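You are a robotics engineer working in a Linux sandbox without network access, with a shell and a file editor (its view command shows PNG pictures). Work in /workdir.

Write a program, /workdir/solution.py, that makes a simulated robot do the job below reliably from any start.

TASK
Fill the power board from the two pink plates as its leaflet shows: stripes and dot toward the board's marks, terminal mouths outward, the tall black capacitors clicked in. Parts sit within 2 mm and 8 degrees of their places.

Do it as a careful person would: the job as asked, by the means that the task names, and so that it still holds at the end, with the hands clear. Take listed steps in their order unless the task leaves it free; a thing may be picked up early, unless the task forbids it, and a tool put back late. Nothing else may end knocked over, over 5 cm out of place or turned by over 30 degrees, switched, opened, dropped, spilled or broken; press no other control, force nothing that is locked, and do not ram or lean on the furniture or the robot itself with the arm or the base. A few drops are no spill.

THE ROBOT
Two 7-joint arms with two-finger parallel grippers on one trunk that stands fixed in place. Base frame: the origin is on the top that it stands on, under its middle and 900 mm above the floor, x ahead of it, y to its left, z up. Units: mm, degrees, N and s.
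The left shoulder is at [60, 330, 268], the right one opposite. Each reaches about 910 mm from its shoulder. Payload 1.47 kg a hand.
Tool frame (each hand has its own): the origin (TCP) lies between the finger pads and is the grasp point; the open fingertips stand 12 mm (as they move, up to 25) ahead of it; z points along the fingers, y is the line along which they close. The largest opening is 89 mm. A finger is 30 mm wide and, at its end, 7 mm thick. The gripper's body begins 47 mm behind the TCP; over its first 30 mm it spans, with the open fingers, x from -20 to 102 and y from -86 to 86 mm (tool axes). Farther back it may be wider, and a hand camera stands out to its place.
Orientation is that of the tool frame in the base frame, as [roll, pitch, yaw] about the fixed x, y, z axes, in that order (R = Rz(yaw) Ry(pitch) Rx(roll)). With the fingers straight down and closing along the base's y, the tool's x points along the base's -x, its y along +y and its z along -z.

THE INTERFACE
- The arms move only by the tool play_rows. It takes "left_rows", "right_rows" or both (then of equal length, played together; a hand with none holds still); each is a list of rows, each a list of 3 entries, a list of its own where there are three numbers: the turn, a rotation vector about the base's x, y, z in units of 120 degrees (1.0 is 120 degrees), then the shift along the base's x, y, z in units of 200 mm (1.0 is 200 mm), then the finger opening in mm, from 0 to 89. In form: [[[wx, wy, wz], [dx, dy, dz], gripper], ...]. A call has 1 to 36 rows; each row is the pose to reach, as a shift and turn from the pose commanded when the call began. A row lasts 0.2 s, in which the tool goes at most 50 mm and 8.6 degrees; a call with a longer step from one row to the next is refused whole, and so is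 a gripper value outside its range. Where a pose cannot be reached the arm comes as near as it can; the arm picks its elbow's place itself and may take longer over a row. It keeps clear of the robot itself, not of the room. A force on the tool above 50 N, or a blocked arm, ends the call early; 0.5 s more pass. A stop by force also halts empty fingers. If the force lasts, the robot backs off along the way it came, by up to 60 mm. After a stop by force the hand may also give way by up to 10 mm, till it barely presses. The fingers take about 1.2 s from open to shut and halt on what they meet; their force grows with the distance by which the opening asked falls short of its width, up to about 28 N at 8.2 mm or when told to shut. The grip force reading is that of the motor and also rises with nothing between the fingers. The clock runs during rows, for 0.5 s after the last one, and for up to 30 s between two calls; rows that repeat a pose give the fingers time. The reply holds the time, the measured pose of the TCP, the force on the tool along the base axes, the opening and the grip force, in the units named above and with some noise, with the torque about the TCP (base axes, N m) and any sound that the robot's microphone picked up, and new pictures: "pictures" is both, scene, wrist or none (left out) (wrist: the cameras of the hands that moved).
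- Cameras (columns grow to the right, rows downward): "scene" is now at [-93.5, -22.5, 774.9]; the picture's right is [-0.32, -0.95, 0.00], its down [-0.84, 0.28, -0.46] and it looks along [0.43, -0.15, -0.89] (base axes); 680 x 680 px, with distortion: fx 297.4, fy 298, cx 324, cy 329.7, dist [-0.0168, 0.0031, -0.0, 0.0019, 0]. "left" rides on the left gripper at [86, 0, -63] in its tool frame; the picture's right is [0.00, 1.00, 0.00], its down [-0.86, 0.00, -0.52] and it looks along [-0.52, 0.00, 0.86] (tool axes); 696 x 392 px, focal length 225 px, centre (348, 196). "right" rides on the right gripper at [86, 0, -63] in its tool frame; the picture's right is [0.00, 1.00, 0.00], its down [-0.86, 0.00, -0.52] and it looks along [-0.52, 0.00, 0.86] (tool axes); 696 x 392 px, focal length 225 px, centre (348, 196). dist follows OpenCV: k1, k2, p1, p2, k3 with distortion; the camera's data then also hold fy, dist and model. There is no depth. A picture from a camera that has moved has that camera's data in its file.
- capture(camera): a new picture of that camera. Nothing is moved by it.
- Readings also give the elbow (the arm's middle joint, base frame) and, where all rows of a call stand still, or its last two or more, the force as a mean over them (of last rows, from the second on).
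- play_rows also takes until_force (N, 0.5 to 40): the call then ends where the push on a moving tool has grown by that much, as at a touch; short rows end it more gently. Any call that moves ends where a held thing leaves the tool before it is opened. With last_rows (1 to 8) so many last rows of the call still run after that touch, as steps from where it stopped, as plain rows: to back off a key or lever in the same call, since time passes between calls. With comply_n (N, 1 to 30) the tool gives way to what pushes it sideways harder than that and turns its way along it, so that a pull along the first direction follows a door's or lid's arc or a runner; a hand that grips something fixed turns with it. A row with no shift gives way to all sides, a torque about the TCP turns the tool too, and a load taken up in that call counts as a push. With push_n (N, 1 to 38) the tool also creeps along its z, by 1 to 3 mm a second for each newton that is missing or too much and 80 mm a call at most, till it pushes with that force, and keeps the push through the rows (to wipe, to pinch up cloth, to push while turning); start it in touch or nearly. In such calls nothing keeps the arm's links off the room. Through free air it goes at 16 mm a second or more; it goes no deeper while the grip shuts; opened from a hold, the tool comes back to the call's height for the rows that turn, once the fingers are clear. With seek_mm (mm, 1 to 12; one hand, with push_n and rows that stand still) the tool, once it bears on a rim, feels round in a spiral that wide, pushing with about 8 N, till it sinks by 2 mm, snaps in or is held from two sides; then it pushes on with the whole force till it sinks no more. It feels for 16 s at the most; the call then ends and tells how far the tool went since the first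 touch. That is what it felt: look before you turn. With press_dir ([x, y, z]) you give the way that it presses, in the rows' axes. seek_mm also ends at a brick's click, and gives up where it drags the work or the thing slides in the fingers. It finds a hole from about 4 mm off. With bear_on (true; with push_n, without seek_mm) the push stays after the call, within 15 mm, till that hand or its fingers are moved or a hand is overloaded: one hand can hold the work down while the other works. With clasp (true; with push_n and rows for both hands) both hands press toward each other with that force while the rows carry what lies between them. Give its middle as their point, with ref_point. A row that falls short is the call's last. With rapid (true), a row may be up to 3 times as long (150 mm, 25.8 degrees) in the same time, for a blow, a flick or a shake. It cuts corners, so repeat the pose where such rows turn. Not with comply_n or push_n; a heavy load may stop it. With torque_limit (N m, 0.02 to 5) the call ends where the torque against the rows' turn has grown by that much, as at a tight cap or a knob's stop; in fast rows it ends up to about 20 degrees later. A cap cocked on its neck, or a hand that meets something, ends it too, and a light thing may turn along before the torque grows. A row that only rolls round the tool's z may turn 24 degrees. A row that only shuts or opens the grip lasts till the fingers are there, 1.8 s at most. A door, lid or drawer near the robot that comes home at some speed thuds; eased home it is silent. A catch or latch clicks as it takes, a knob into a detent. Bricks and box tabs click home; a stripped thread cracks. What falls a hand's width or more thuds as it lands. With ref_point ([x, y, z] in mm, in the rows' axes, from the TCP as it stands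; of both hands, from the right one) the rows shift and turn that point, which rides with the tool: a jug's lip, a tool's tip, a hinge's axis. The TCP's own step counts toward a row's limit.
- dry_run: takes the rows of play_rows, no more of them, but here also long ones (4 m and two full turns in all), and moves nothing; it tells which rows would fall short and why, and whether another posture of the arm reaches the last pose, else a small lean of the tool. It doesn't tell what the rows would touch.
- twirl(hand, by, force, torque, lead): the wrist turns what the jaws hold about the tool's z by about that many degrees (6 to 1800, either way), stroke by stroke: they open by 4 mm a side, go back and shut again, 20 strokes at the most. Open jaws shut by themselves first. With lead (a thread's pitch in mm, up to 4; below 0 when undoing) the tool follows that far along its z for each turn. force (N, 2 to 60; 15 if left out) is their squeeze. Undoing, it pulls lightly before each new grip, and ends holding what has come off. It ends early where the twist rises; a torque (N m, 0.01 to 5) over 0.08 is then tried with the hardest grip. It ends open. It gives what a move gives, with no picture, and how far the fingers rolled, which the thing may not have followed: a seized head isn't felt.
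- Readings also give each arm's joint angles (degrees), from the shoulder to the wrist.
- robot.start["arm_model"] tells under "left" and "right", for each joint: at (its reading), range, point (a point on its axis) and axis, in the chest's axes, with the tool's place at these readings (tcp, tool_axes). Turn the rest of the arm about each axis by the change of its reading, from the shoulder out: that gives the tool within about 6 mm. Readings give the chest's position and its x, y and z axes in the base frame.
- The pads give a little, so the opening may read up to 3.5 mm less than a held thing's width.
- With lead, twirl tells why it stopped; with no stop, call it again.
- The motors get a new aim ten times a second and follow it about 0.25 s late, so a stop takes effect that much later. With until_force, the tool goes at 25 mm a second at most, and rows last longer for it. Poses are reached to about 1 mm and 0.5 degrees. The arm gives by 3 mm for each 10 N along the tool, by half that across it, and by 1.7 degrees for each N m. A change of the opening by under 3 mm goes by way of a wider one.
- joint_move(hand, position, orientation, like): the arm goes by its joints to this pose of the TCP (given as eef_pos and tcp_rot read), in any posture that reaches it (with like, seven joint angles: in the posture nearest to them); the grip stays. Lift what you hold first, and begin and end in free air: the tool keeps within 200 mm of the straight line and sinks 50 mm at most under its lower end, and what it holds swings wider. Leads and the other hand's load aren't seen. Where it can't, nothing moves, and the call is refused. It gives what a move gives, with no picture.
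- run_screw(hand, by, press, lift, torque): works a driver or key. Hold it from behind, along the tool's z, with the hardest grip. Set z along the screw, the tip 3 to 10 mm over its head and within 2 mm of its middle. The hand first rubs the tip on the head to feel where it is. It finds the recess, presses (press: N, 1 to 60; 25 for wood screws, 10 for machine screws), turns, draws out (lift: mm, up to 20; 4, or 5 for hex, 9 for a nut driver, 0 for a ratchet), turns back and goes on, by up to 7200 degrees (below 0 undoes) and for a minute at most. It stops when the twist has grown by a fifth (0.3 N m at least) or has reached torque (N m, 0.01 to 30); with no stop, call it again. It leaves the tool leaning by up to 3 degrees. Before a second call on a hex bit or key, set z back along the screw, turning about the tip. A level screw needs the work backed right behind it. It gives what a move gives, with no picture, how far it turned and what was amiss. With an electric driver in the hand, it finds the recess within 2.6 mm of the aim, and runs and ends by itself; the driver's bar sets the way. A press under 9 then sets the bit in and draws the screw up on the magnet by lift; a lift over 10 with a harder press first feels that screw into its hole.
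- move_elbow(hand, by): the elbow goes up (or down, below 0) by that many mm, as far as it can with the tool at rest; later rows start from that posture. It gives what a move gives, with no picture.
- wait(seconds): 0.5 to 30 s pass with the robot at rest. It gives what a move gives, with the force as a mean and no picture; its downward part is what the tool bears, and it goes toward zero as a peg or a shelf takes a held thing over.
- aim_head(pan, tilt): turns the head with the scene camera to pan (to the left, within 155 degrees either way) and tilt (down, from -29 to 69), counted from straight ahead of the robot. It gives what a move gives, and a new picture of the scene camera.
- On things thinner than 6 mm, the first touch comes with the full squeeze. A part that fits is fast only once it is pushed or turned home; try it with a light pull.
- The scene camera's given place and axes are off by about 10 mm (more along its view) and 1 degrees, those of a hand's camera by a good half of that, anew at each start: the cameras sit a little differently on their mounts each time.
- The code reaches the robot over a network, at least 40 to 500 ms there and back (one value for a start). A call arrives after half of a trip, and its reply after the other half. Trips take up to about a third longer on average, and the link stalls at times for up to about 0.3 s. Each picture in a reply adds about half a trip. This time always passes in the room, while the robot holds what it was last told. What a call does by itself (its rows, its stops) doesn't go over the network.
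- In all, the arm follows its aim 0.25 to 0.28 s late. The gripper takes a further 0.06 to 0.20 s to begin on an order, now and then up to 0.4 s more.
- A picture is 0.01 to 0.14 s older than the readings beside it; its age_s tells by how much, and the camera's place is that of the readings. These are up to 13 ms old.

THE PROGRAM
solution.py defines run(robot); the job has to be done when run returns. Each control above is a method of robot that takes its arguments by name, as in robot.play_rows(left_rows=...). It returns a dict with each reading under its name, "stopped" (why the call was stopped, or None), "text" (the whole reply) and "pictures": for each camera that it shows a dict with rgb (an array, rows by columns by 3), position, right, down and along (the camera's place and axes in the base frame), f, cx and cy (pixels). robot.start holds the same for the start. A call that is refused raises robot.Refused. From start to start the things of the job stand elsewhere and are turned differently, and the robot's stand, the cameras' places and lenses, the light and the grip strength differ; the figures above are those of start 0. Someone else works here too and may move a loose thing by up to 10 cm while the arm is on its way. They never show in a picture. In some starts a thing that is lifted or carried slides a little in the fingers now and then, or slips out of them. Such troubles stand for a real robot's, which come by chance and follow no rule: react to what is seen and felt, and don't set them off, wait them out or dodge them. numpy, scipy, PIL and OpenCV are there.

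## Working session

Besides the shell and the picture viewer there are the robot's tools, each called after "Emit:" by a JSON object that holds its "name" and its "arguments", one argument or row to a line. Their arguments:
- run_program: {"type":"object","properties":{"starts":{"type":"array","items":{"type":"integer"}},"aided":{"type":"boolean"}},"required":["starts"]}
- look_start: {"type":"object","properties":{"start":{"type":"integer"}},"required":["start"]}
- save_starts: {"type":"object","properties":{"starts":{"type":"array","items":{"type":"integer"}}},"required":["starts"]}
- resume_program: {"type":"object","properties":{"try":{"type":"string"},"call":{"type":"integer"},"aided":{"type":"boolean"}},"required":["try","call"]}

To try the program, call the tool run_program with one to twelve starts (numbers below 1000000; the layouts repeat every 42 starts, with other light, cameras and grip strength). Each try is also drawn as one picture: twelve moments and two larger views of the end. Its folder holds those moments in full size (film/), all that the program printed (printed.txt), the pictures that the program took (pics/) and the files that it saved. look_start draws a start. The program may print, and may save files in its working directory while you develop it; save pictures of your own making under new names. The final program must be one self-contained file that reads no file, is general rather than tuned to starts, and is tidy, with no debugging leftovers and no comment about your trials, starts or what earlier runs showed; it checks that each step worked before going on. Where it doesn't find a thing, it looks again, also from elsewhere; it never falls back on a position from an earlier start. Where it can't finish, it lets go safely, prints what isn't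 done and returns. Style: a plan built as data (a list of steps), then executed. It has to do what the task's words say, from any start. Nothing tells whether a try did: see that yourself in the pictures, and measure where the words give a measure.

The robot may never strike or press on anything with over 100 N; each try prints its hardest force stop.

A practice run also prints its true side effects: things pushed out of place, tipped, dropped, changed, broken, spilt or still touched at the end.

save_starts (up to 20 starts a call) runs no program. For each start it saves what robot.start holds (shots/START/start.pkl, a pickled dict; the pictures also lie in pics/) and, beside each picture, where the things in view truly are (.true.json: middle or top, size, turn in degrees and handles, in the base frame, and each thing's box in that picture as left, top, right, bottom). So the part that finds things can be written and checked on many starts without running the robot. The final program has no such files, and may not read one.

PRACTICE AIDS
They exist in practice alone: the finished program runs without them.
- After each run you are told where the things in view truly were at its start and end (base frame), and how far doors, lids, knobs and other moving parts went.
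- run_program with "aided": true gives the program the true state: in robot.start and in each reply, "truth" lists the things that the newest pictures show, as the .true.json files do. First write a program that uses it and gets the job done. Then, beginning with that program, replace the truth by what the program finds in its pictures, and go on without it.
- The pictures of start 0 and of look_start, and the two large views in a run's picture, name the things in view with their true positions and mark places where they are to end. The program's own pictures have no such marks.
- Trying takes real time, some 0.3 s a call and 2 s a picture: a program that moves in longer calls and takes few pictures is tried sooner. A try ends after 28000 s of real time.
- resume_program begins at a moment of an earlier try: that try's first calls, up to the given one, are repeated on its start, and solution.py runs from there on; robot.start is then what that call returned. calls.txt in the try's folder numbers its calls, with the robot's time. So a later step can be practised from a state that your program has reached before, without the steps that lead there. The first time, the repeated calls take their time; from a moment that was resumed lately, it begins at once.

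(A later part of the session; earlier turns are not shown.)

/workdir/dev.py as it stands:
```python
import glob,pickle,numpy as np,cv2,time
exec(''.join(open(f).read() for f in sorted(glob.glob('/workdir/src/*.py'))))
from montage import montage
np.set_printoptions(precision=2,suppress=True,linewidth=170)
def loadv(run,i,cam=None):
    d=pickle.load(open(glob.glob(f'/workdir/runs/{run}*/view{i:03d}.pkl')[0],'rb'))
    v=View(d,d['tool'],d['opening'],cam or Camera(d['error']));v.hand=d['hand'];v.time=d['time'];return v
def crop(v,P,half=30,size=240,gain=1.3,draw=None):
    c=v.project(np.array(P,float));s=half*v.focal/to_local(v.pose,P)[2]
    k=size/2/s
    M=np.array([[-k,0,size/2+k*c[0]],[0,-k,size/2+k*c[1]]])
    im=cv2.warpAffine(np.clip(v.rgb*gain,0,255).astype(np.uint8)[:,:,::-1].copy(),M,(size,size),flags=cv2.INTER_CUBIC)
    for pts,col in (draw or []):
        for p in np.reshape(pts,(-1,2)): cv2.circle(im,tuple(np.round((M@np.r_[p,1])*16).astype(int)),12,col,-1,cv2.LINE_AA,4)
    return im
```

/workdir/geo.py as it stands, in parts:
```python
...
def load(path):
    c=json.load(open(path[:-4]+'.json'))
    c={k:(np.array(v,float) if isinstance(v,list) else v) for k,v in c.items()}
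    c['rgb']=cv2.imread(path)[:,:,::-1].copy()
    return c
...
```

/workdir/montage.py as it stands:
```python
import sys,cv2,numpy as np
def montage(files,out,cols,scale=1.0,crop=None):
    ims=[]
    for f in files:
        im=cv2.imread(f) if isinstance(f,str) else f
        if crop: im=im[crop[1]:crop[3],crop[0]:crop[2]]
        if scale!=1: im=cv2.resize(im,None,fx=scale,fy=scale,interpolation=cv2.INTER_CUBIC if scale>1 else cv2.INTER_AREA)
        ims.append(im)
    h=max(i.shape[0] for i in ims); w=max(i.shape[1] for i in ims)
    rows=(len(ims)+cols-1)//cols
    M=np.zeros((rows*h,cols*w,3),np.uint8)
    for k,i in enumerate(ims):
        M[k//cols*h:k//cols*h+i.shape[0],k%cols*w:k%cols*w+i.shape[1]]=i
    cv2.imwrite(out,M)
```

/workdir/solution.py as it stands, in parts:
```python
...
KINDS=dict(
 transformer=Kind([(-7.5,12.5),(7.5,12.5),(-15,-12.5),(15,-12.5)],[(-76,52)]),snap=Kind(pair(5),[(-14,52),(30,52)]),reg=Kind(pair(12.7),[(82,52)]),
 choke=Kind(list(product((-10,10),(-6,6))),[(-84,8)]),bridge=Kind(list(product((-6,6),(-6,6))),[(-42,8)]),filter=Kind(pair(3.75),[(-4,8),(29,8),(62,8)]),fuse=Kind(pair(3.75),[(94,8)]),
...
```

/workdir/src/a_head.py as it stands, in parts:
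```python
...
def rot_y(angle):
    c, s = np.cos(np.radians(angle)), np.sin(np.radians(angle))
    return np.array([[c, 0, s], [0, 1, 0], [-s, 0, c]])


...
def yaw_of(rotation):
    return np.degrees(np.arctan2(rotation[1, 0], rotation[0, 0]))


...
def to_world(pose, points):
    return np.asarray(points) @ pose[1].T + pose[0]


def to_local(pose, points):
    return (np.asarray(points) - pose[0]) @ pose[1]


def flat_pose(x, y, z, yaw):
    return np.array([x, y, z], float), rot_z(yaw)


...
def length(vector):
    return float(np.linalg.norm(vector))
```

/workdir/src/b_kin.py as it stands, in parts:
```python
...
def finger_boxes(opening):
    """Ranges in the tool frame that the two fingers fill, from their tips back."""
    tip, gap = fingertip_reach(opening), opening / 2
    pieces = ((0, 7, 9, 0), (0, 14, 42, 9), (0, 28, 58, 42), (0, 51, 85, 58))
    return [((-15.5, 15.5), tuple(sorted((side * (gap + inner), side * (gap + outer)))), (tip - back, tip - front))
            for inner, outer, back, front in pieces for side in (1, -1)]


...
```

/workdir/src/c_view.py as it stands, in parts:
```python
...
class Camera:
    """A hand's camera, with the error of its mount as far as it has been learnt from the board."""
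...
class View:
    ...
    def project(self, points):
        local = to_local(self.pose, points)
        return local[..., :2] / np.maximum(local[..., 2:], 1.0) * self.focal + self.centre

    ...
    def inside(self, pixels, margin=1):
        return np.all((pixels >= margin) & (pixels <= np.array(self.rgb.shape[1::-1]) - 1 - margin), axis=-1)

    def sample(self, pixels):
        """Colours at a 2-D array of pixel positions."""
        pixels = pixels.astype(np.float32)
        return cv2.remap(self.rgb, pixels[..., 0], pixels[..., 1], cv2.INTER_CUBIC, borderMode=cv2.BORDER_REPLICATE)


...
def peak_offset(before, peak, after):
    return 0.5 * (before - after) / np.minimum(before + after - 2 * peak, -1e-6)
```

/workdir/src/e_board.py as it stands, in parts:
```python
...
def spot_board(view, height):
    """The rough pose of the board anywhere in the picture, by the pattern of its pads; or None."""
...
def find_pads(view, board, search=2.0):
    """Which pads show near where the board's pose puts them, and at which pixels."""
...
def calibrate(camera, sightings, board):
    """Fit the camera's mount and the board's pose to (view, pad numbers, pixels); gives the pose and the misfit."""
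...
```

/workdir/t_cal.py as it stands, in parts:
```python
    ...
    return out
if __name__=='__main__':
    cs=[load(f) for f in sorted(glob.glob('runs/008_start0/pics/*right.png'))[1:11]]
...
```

View /workdir/v/a.png

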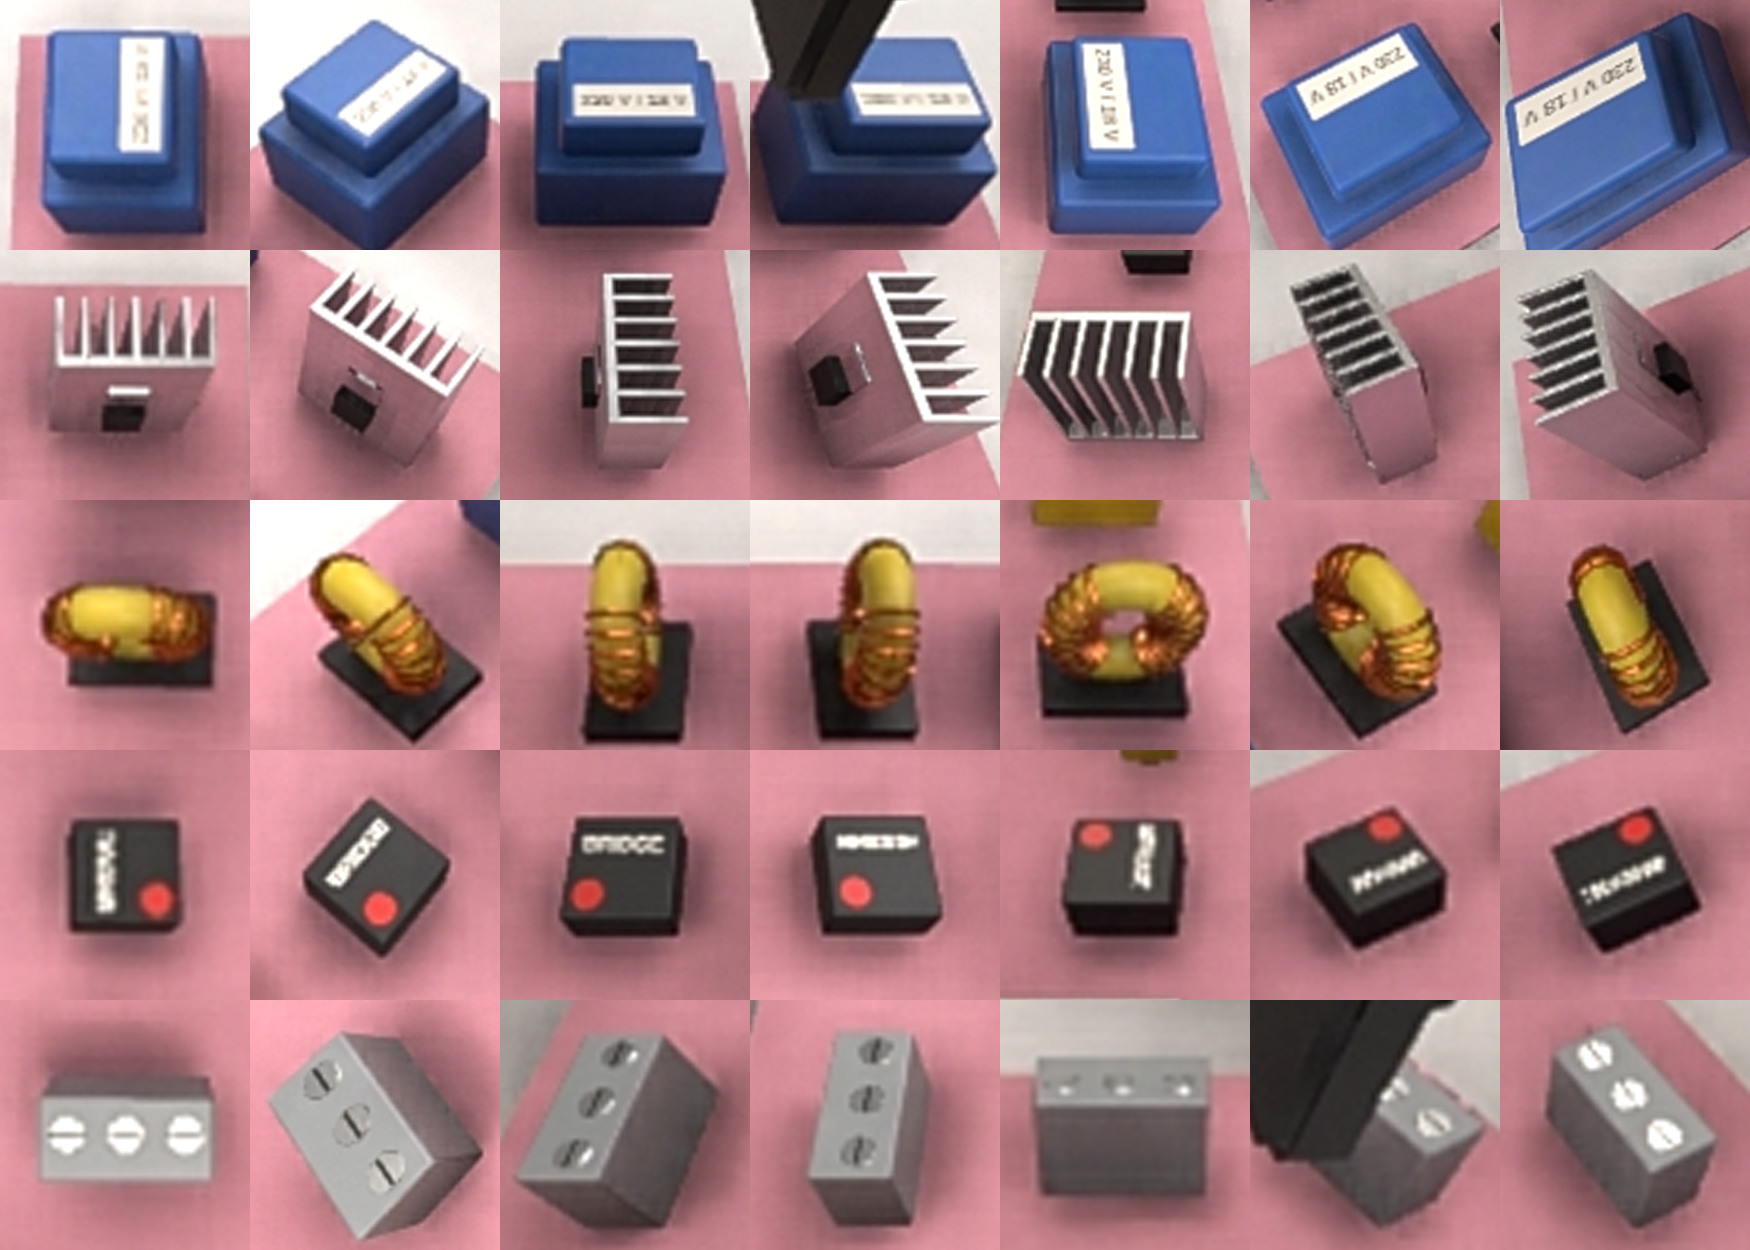

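View /workdir/v/b.png

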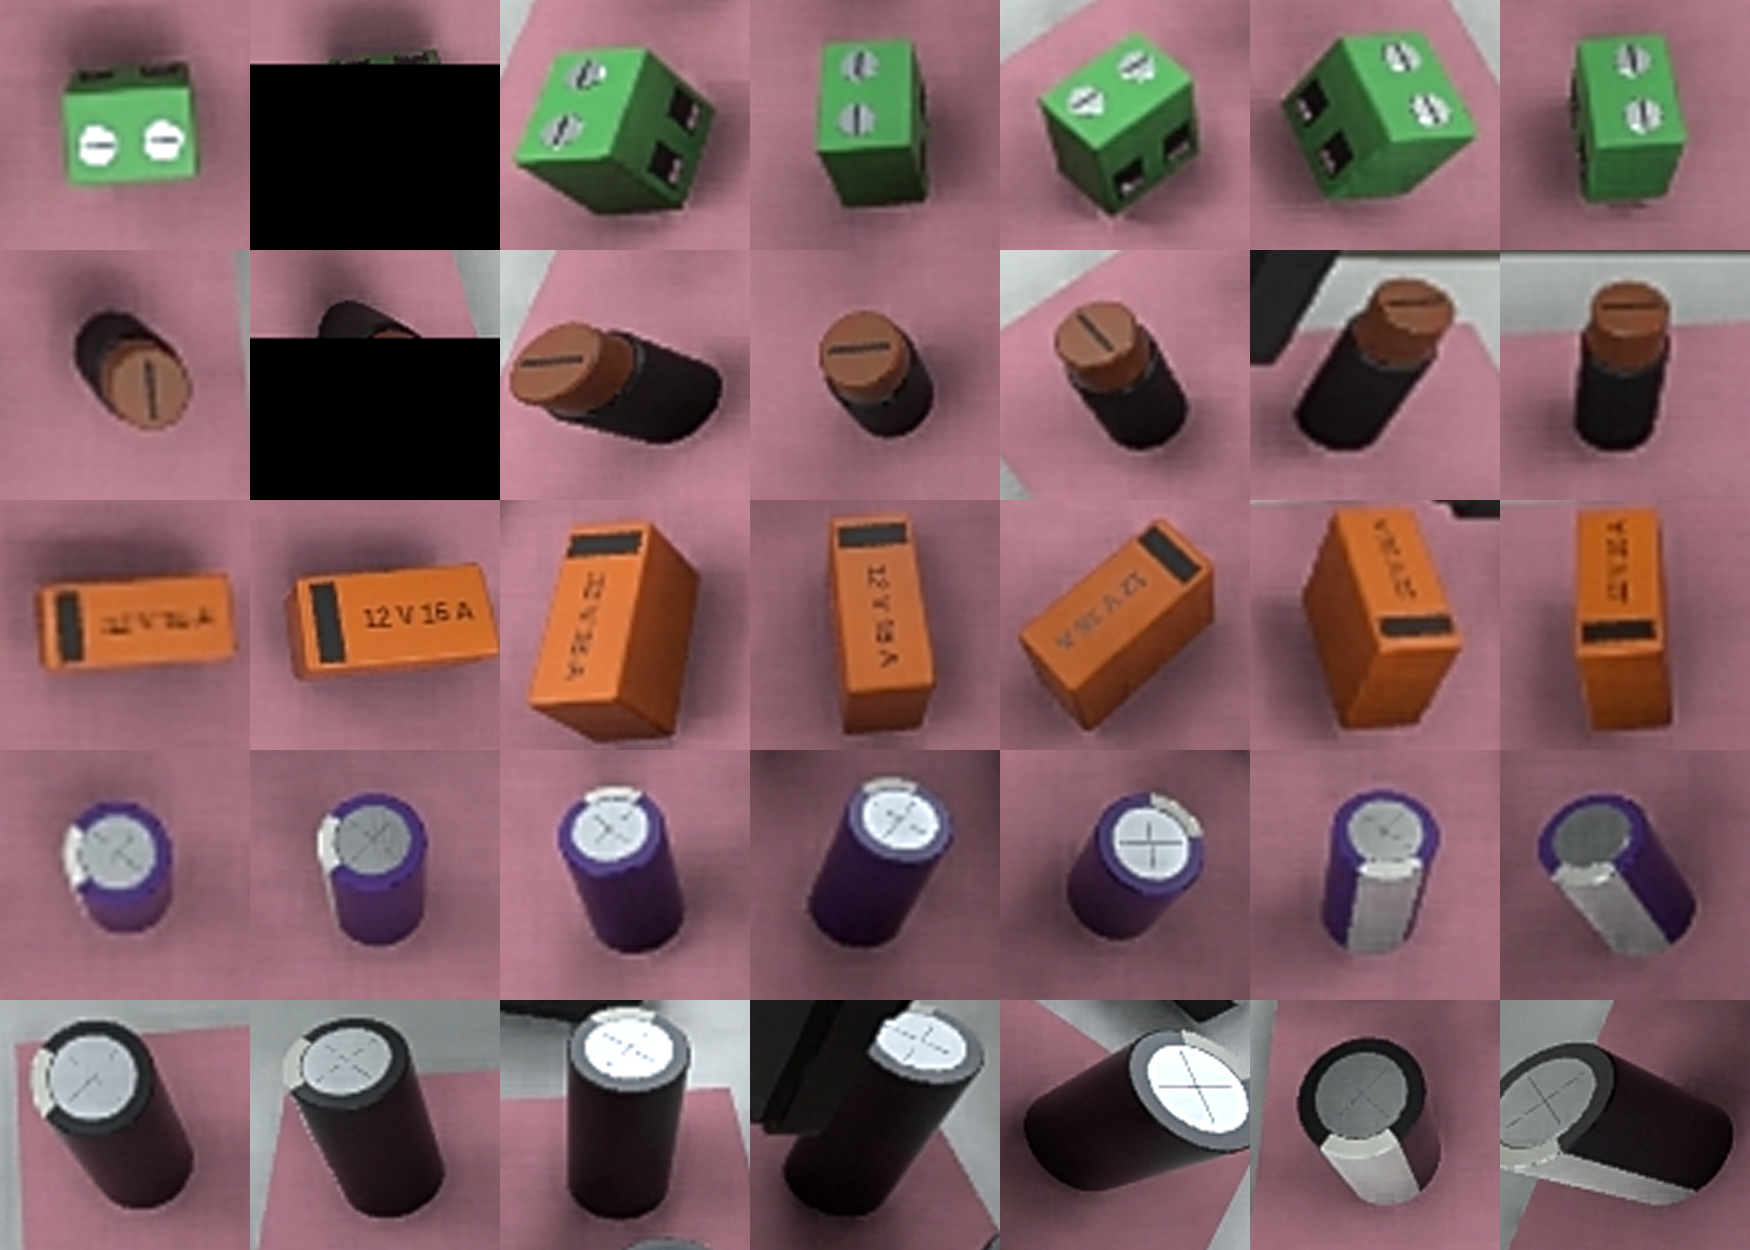

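```bash
cd /workdir; cat > src/d_parts.py <<'E'
# ---------------------------------------------------------------- the parts

class Solid:
    """A convex prism: an outline drawn counter-clockwise, from `low` to `high` along the third axis of `frame`."""

    def __init__(self, outline, low, high, colour, frame=np.eye(3), crisp=True):
        outline, n = np.asarray(outline, float), len(outline)
        sides = np.roll(outline, -1, axis=0) - outline
        outward = np.c_[sides[:, 1], -sides[:, 0], np.zeros(n)] / np.linalg.norm(sides, axis=1)[:, None]
        self.corners = np.vstack([np.c_[outline, np.full(n, level)] for level in (low, high)]) @ frame.T
        self.normals = np.vstack([outward, -Z, Z]) @ frame.T
        self.offsets = np.sum(self.normals * self.corners[[*range(n), 0, n]], axis=1)
        self.colour = colour
        # Rows of two corners and the two faces that meet between them.
        edges = [(n + k, n + (k + 1) % n, k, n + 1) for k in range(n)]
        if high - low > 0.5:
            edges += [(k, (k + 1) % n, k, n) for k in range(n)] + [(k, n + k, k, (k - 1) % n) for k in range(n)]
        self.edges = np.array(edges if crisp else [], int).reshape(-1, 4)

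    def entry(self, origin, rays):
        """The multiple of each ray at which it enters the solid; infinite where it misses."""
        pace = rays @ self.normals.T
        reach = (self.offsets - self.normals @ origin) / np.where(np.abs(pace) < 1e-9, 1e-9, pace)
        enters = np.where(pace < 0, reach, -np.inf).max(axis=-1)
        leaves = np.where(pace >= 0, reach, np.inf).min(axis=-1)
        return np.where((enters < leaves) & (enters > 0), enters, np.inf)


def rect(width, depth, u=0.0, v=0.0):
    return np.array([(-1, -1), (1, -1), (1, 1), (-1, 1)]) * (width / 2, depth / 2) + (u, v)


def arc(radius, angles):
    return radius * np.c_[np.cos(np.radians(angles)), np.sin(np.radians(angles))]


def disc(radius, u=0.0, v=0.0, sides=28):
    return arc(radius, np.arange(sides) * 360 / sides) + (u, v)


def mark(outline, level, colour, **options):
    return Solid(outline, level - 0.1, level + 0.05, colour, **options)


FRONT = np.array([X, Z, -Y]).T


def film_solids(width, depth, height):
    return [Solid(rect(width, depth), 0, height, "yellow")]


def bridge_solids(width, height, dot, dot_u, dot_v):
    return [Solid(rect(width, width), 0, height, "black"), mark(disc(dot, dot_u, dot_v, 12), height, "red"),
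            mark(rect(14, 2.6, 0, 4), height, "grey", crisp=False)]


def terminal_solids(colour, ways, width, depth, height, screw, screw_v, mouth_width, mouth_height, mouth_z):
    solids = [Solid(rect(width, depth), 0, height, colour)]
    for u in (np.arange(ways) - (ways - 1) / 2) * 10:
        solids += [mark(disc(screw, u, screw_v, 12), height, "metal", crisp=colour != "grey"),
                   mark(rect(mouth_width, mouth_height, u, mouth_z), depth / 2, "black", frame=FRONT)]
    return solids


def relay_solids(width, depth, height, bar_width, bar_depth, bar_u):
    return [Solid(rect(width, depth), 0, height, "orange"), mark(rect(bar_width, bar_depth, bar_u), height, "black")]


def fuse_solids(radius, shoulder, cap, height):
    return [Solid(disc(radius), 0, shoulder, "black"), Solid(disc(cap), shoulder, height, "brown"),
            mark(rect(9.6, 1.4), height, "black", crisp=False)]


def can_solids(colour, radius, height, lid, half_angle, proud):
    stripe = np.vstack([arc(radius + proud, np.linspace(-half_angle, half_angle, 5)),
                        arc(lid + 0.5, [half_angle, -half_angle])])
    return [Solid(disc(radius), 0, height, colour), Solid(stripe, 0, height + 0.1, "white"),
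            mark(disc(lid), height + 0.1, "metal")]


def transformer_solids(width, depth, shoulder, top_width, top_depth, height, label_width, label_depth, label_v):
    return [Solid(rect(width, depth), 0, shoulder, "blue"), Solid(rect(top_width, top_depth), shoulder, height, "blue"),
            mark(rect(label_width, label_depth, 0, label_v), height, "white")]


def choke_solids(width, depth, foot, middle, ring, tube):
    solids = [Solid(rect(width, depth), 0, foot, "black")]
    for angle in range(0, 360, 30):
        frame = rot_y(angle)
        wound = 30 < angle % 180 < 150
        along, across = middle * frame[2, 0], middle * frame[2, 2]
        piece = disc(tube + 0.6 * wound, 0, across + ring, 10)
        solids.append(Solid(piece, along - 3.6, along + 3.6, "copper" if wound else "yellow",
                            frame=frame @ np.array([Y, Z, X]).T, crisp=False))
    return solids


def regulator_solids(width, height, front, wall, back, chip_width, chip_depth, chip_low, chip_high):
    fins = [Solid(rect(1.3, back - wall, u, (back + wall) / 2), 0, height, "mirror", crisp=abs(u) > 15)
            for u in np.linspace(-1, 1, 7) * (width - 1.3) / 2]
    tops = [mark(fin.corners[:4, :2], height, "bright", crisp=False) for fin in fins]
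    spine = rect(width, wall - front, 0, (wall + front) / 2)
    return fins + tops + [Solid(spine, 0, height, "mirror"), mark(spine, height, "bright", crisp=False),
                          Solid(rect(chip_width, chip_depth, 0, front - chip_depth / 2), chip_low, chip_high, "black")]


@dataclass
class Kind:
    """A kind of part. Its frame lies in the middle of its underside, turned as the board's frame when it is set."""
    solids: list
    pins: list
    places: list


def pin_pair(half):
    return [(-half, 0), (half, 0)]


DIMS = {
    "film": (film_solids, (), [26.5, 11, 18]),
    "bridge": (bridge_solids, (), [19, 10, 2.7, -5, -5]),
    "term": (terminal_solids, ("green", 2), [20, 14, 18, 2.9, 1.2, 5.5, 6.5, 6.5]),
    "mains": (terminal_solids, ("grey", 3), [30, 14, 18, 2.9, 1.2, 5.5, 6.5, 6.5]),
    "relay": (relay_solids, (), [29, 13, 20, 3.5, 10.5, -10.5]),
    "fuse": (fuse_solids, (), [7, 18, 5.8, 25]),
    "filter": (can_solids, ("purple",), [8, 24, 5.9, 32, 0.3]),
    "snap": (can_solids, ("black",), [12.5, 39, 9.3, 32, 0.3]),
    "transformer": (transformer_solids, (), [44, 37, 22, 33, 28, 32, 28, 9, -6]),
    "choke": (choke_solids, (), [28, 18, 3, 16, 9.5, 4.5]),
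    "reg": (regulator_solids, (), [35, 37, -7.5, -5, 7.5, 10, 4.5, 7, 16]),
}
def _s(k): return DIMS[k][0](*DIMS[k][1],*DIMS[k][2])
KINDS=dict(
 transformer=Kind(_s('transformer'),[(-7.5,12.5),(7.5,12.5),(-15,-12.5),(15,-12.5)],[(-76,52)]),snap=Kind(_s('snap'),pin_pair(5),[(-14,52),(30,52)]),reg=Kind(_s('reg'),pin_pair(12.7),[(82,52)]),
 choke=Kind(_s('choke'),list(product((-10,10),(-6,6))),[(-84,8)]),bridge=Kind(_s('bridge'),list(product((-6,6),(-6,6))),[(-42,8)]),filter=Kind(_s('filter'),pin_pair(3.75),[(-4,8),(29,8),(62,8)]),fuse=Kind(_s('fuse'),pin_pair(3.75),[(94,8)]),
 film=Kind(_s('film'),pin_pair(11.25),[(-84,-28),(-40,-28)]),relay=Kind(_s('relay'),[(-11,3.75),(-11,-3.75),(10,0)],[(22,-28),(76,-28)]),mains=Kind(_s('mains'),pin_pair(10),[(-70,-64)]),term=Kind(_s('term'),pin_pair(5),[(22,-64),(76,-64)]))


E
cat > src/f_fit.py <<'E'
# ---------------------------------------------------------------- measuring a part by its edges

def finger_solids(opening):
    return [Solid(rect(x[1] - x[0], y[1] - y[0], np.mean(x), np.mean(y)), *z, "black")
            for x, y, z in finger_boxes(opening)]


def covered(view, points, others):
    """Which points the fingers or other parts, given as (solids, pose), hide from the camera."""
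    hidden = np.zeros(len(points), bool)
    for solids, pose in [(finger_solids(view.opening), view.tool)] + list(others):
        eye = to_local(pose, view.pose[0])
        for solid in solids:
            hidden |= solid.entry(eye, to_local(pose, points) - eye) < 1
    return hidden


def edge_samples(view, solids, pose, others):
    """Points along a part's visible edges, in its own frame, and the edges' directions there."""
    eye = to_local(pose, view.pose[0])
    spacing = 1.5 * length(eye) / view.focal
    points, directions, index = [], [], []
    for si,solid in enumerate(solids):
        facing = solid.normals @ eye > solid.offsets
        for first, second, one, other in solid.edges:
            crease = solid.normals[one] @ solid.normals[other] < 0.7
            if facing[one] != facing[other] or (crease and facing[one]):
                way = solid.corners[second] - solid.corners[first]
                count = max(1, int(length(way) / spacing))
                shares = ((np.arange(count) + 0.5) / count)[slice(1, -1) if count > 3 else slice(None)]
                points += list(solid.corners[first] + shares[:, None] * way)
                directions += [way / length(way)] * len(shares)
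                index += [(si,first,second,s) for s in shares]
    points, directions = np.array(points), np.array(directions)
    rays = points - eye
    depth = np.min([solid.entry(eye, rays) for solid in solids], axis=0)
    shown = depth > 1 - 0.5 / np.linalg.norm(rays, axis=1)
    world = to_world(pose, points)
    shown &= view.inside(view.project(world), 6) & ~covered(view, world, others)
    return points[shown], directions[shown], np.array(index)[shown]


def match_edges(view, pose, points, directions, search):
    """For each edge point the nearest edge in the picture: its pixel, the normal, and whether there is one."""
    pixels = view.project(to_world(pose, points))
    along = view.project(to_world(pose, points + directions)) - pixels
    along /= np.maximum(np.linalg.norm(along, axis=1, keepdims=True), 1e-6)
    normals = along[:, ::-1] * (1, -1)
    steps = np.arange(-search - 0.75, search + 0.76, 0.25)
    line = pixels[:, None] + steps[None, :, None] * normals[:, None]
    profile = sum(view.sample(line + side * along[:, None]) for side in (-1, 0, 1)) / 3
    change = np.linalg.norm(profile[:, 4:] - profile[:, :-4], axis=2)
    inner, steps = change[:, 1:-1], steps[3:-3]
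    peaks = (inner >= change[:, :-2]) & (inner > change[:, 2:]) & (inner > 0.035 * view.rgb.mean())
    best = np.where(peaks, inner * np.exp(-(steps / search) ** 2), 0).argmax(axis=1)
    rows = np.arange(len(points))
    offset = steps[best] + 0.25 * peak_offset(*(change[rows, best + k] for k in range(3))).clip(-1, 1)
    return pixels + offset[:, None] * normals, normals, peaks[rows, best]


E
cat > t_dims.py <<'E'
from dev import *
import sys
def cal(run,idx):
    cam=Camera();S=[]
    for i in idx:
        v=loadv(run,i,cam);b=spot_board(v,19);S.append((v,*find_pads(v,b)))
    board,m=calibrate(cam,S,b);print(board[0],yaw_of(board[1]),cam.error,m);return cam
import os
if os.path.exists('cams009.pkl'): e=pickle.load(open('cams009.pkl','rb'));cl,cr=Camera(e[0]),Camera(e[1])
else: cl,cr=cal('009',range(5)),cal('009',range(13,18));pickle.dump((cl.error,cr.error),open('cams009.pkl','wb'))
VL=[loadv('009',i,cl) for i in range(5,13)];VR=[loadv('009',i,cr) for i in range(18,26)]
PL=[('transformer',266,110,20),('reg',289,42,-70),('choke',215,92,-70),('bridge',240,24,20),('film',172,76,-70),('film',197,8,20),('mains',142,25,-70)]
PR=[('filter',318,-422,-85),('filter',322,-470,95),('filter',326,-518,-175),('fuse',232,-525,5),('relay',271,-436,95),('relay',277,-505,-85),('term',225,-429,-85),('term',228,-477,95),('snap',369,-426,95),('snap',373,-486,5)]
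if __name__=='__main__':
  ims=[]
  for V,P in ((VL,PL),(VR,PR)):
    for n,(k,x,y,yaw) in enumerate(P):
        f,fix,d0=DIMS[k];d0=np.array(d0,float);p=np.r_[x,y,12,yaw,d0]
        others=[(KINDS[o[0]].solids,flat_pose(o[1],o[2],12,o[3])) for m,o in enumerate(P) if m!=n]
        for se in (3,2.5,2,1.5,1.5,1.2):
            S=f(*fix,*p[4:]);pose=flat_pose(*p[:4]);M=[]
            for v in V:
                pts,dr,ix=edge_samples(v,S,pose,others)
                if len(pts)<5: continue
                px,nr,ok=match_edges(v,pose,pts,dr,se);M.append((v,ix[ok],px[ok],nr[ok]))
            def res(p):
                S=f(*fix,*p[4:]);pose=flat_pose(*p[:4]);out=[]
                C=np.vstack([s.corners for s in S]);o=np.cumsum([0]+[len(s.corners) for s in S])
                for v,ix,px,nr in M:
                    a=C[o[ix[:,0].astype(int)]+ix[:,1].astype(int)];b=C[o[ix[:,0].astype(int)]+ix[:,2].astype(int)]
                    out.append(np.sum((v.project(to_world(pose,a+(b-a)*ix[:,3:]))-px)*nr,1))
                return np.concatenate(out+[(p[4:]-d0)*.3])
            p=least_squares(res,p,loss='cauchy',f_scale=.4,diff_step=1e-5).x
        r=res(p);print(k,p[:4],p[4:],'mad %.2f'%np.median(np.abs(r)))
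        if k in sys.argv[1:]:
            S=f(*fix,*p[4:]);pose=flat_pose(*p[:4])
            for v in V[:7]:
                pts,dr,ix=edge_samples(v,S,pose,others)
                ims.append(crop(v,pose[0]+Z*15,26,250,draw=[(v.project(to_world(pose,pts)),(0,255,0))]))
  if ims: montage(ims,'v/a.png',7)
E
time python3 t_dims.py reg choke fuse
```

```text
[ 306.88 -215.76   18.07] -101.71718321625985 [-4.92  0.2   0.68 -0.44  0.07 -0.26] 0.09427808166957738
[ 306.9  -215.72   19.66] -101.44239492701614 [-6.88 -1.36  5.75  0.13  0.57 -0.53] 0.1657975891264815
transformer [266.   110.02  11.54  20.09] [42.8  36.25 20.56 30.3  26.53 31.95 26.25  9.17 -6.82] mad 0.27
reg [290.29  42.48  10.62 -69.97] [34.76 37.82 -7.54 -7.52  8.33  9.52  4.18 10.28 19.45] mad 0.25
choke [215.38  91.69  11.91 -69.99] [27.29 18.13  0.17 16.    9.5   4.5 ] mad 0.16
bridge [240.03  24.16  11.2   20.34] [18.32 10.26  2.63 -5.05 -5.02] mad 0.20
film [172.23  75.91  11.04 -69.63] [25.47 10.42 18.39] mad 0.21
film [196.92   8.34  10.46  20.48] [25.39 10.44 18.75] mad 0.27
mains [142.19  24.49  11.13 -69.59] [29.37 13.35 18.2   2.9   1.2   6.11  1.19  5.84] mad 0.22
filter [ 317.75 -421.76   12.65  -84.73] [ 7.88 24.13  5.6  35.29  0.28] mad 0.27
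filter [ 322.01 -469.34   12.71   94.71] [ 7.89 24.3   5.64 35.52  0.17] mad 0.30
filter [ 326.26 -517.5    12.43 -176.8 ] [ 7.87 24.17  5.8  34.06  0.17] mad 0.32
fuse [ 232.74 -525.66   12.87  -76.33] [ 7.28 17.54  6.38 24.58] mad 0.30
relay [ 270.82 -435.99   12.29   95.42] [ 28.26  12.37  20.13   4.07  11.12 -10.69] mad 0.29
relay [ 277.02 -505.83   12.12  -85.06] [ 27.96  12.48  20.45   3.85  10.8  -10.36] mad 0.28
term [ 224.11 -429.98   12.53  -84.71] [19.25 13.53 18.2   2.76  0.96  4.49  1.    6.65] mad 0.28
term [ 228.47 -477.78   12.72   95.27] [19.06 13.64 18.08  2.72  1.12  6.08  4.79  7.55] mad 0.22
snap [ 368.3  -425.1    12.07   95.02] [12.2  39.89  8.98 36.66  0.08] mad 0.35
snap [ 373.59 -484.8    12.64    4.41] [12.28 39.65  9.01 33.32  0.02] mad 0.39
real	1m7.781s
user	1m30.731s
sys	0m0.791s
```

View /workdir/v/a.png

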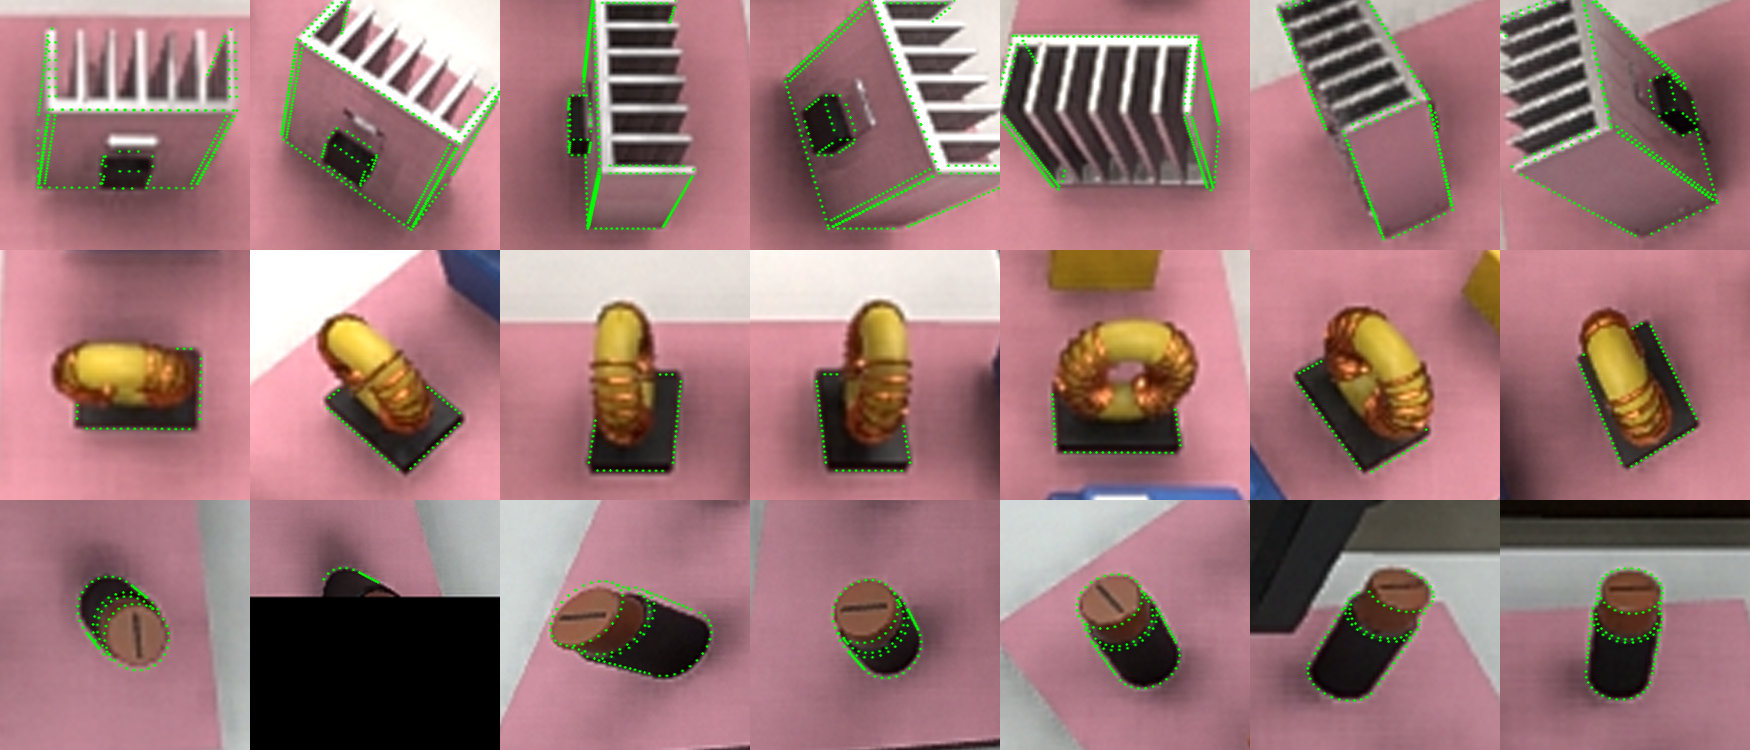

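```bash
cd /workdir && ls && wc -l src/*.py && cat build.py dbg.py exp1.py dev.py
```

```text
build.py
cal008.pkl
cams009.pkl
dbg.py
dev.py
exp1.py
geo.py
kin.py
lib0.py
lib1.py
montage.py
pics
runs
shots
solution.py
src
start0
t_cal.py
t_cal2.py
t_dims.py
v
   82 src/a_head.py
  211 src/b_kin.py
   58 src/c_view.py
  138 src/d_parts.py
   92 src/e_board.py
   60 src/f_fit.py
   84 src/g_arm.py
  725 total
"""build.py [extra files]: solution.py = src/[a-h]*.py + extras"""
import sys,glob
open('solution.py','w').write(''.join(open(f).read() for f in sorted(glob.glob('src/*.py'))+sys.argv[1:]))


# ---- development logging
import pickle as _pk
_read=Arm.read;_look=Arm.look;_views=[]
def _r(s,rep):
    _read(s,rep)
    ex={k:v for k,v in rep.items() if k not in s.robot.start and 'mean' not in k and 'allow' not in k and 'so far' not in k and 'stopped' not in k and k!='truth'}
    print('   ',s.hand[0],rep['time'],np.round(s.pose[0],1),'q',np.round(s.joints).astype(int),'F',np.round(s.force,1),'g',s.opening,rep[s.hand+'_finger_force'],(rep['stopped'] or '')[:90],ex or '')
def _l(s):
    v=_look(s);_pk.dump(dict(hand=s.hand,rgb=v.rgb.astype(np.uint8),tool=v.tool,opening=v.opening,error=s.camera.error,f=v.focal,cx=v.centre[0],cy=v.centre[1],time=s.reply['time']),open('view%03d.pkl'%len(_views),'wb'));print('    VIEW',len(_views));_views.append(0);return v
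Arm.read=_r;Arm.look=_l
def run(robot):
    L,A=Arm(robot,'left'),Arm(robot,'right')
    T={t['name']:t for t in robot.start['truth']}
    L.glide((np.array([330,0,330.]),L.aim[1]),step=45)
    PARK={'left':(np.array([330,450,260.]),pointing_down(-90)),'right':(np.array([210,-590,260.]),pointing_down(-60))}
    L.travel(PARK['left']);A.travel(PARK['right'])
    c=np.r_[T['solder pallet']['centre'][:2],19]
    for arm,views,plate,pv in ((L,((220,0,-20),(180,90,-10),(170,-120,0),(190,170,-10),(170,40,0)),np.array([211,50,20.]),((200,20,-25,0),(165,60,0,50),(165,110,0,50),(165,110,0,-30),(165,200,0,50),(165,-100,0,50),(165,-100,0,-30),(165,20,0,0))),
                               (A,((220,0,-20),(180,90,-10),(170,-90,0),(190,150,-10),(170,-30,0)),np.array([300,-475,20.]),((200,0,-25,0),(165,0,0,50),(165,90,0,50),(165,90,0,-40),(165,140,0,-40),(165,-90,0,50),(165,-90,0,-40),(165,0,0,0)))):
        S=[]
        for d,h,l in views:
            try: v=arm.look_at(c,d,h,l)
            except Trouble as e: print(e);continue
            b=spot_board(v,19);S.append((v,*find_pads(v,b)));board,mis=calibrate(arm.camera,S,b)
            print('cal',len(S[-1][1]),np.round(board[0],2),round(yaw_of(board[1]),2),np.round(arm.camera.error,2),mis)
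        for d,h,l,o in pv:
            try: arm.look_at(plate+rot_z(20 if arm is L else 5)@[o,0,0],d+10,h,l)
            except Trouble as e: print(e)
        arm.travel(PARK[arm.hand])
    L.travel((np.array([300,-60,110.]),pointing_down(-100)));
    L.glide((np.array([330,-45,60.]),pointing_down(-100)))
    for g in (89,60,45,30,15,0):
        L.move((np.array([330,-45,34.]),pointing_down(-100)),grip=g,rest=5)
        L.move(shifted(L.aim,-Z*28),step=1,until_force=5);L.rest();print('touch',g,L.pose[0],L.force);L.look()
    L.move(shifted(L.aim,Z*80))
import glob,pickle,numpy as np,cv2,time
exec(''.join(open(f).read() for f in sorted(glob.glob('/workdir/src/*.py'))))
from montage import montage
np.set_printoptions(precision=2,suppress=True,linewidth=170)
def loadv(run,i,cam=None):
    d=pickle.load(open(glob.glob(f'/workdir/runs/{run}*/view{i:03d}.pkl')[0],'rb'))
    v=View(d,d['tool'],d['opening'],cam or Camera(d['error']));v.hand=d['hand'];v.time=d['time'];return v
def crop(v,P,half=30,size=240,gain=1.3,draw=None):
    c=v.project(np.array(P,float));s=half*v.focal/to_local(v.pose,P)[2]
    k=size/2/s
    M=np.array([[-k,0,size/2+k*c[0]],[0,-k,size/2+k*c[1]]])
    im=cv2.warpAffine(np.clip(v.rgb*gain,0,255).astype(np.uint8)[:,:,::-1].copy(),M,(size,size),flags=cv2.INTER_CUBIC)
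    for pts,col in (draw or []):
        for p in np.reshape(pts,(-1,2)): cv2.circle(im,tuple(np.round((M@np.r_[p,1])*16).astype(int)),12,col,-1,cv2.LINE_AA,4)
    return im
```

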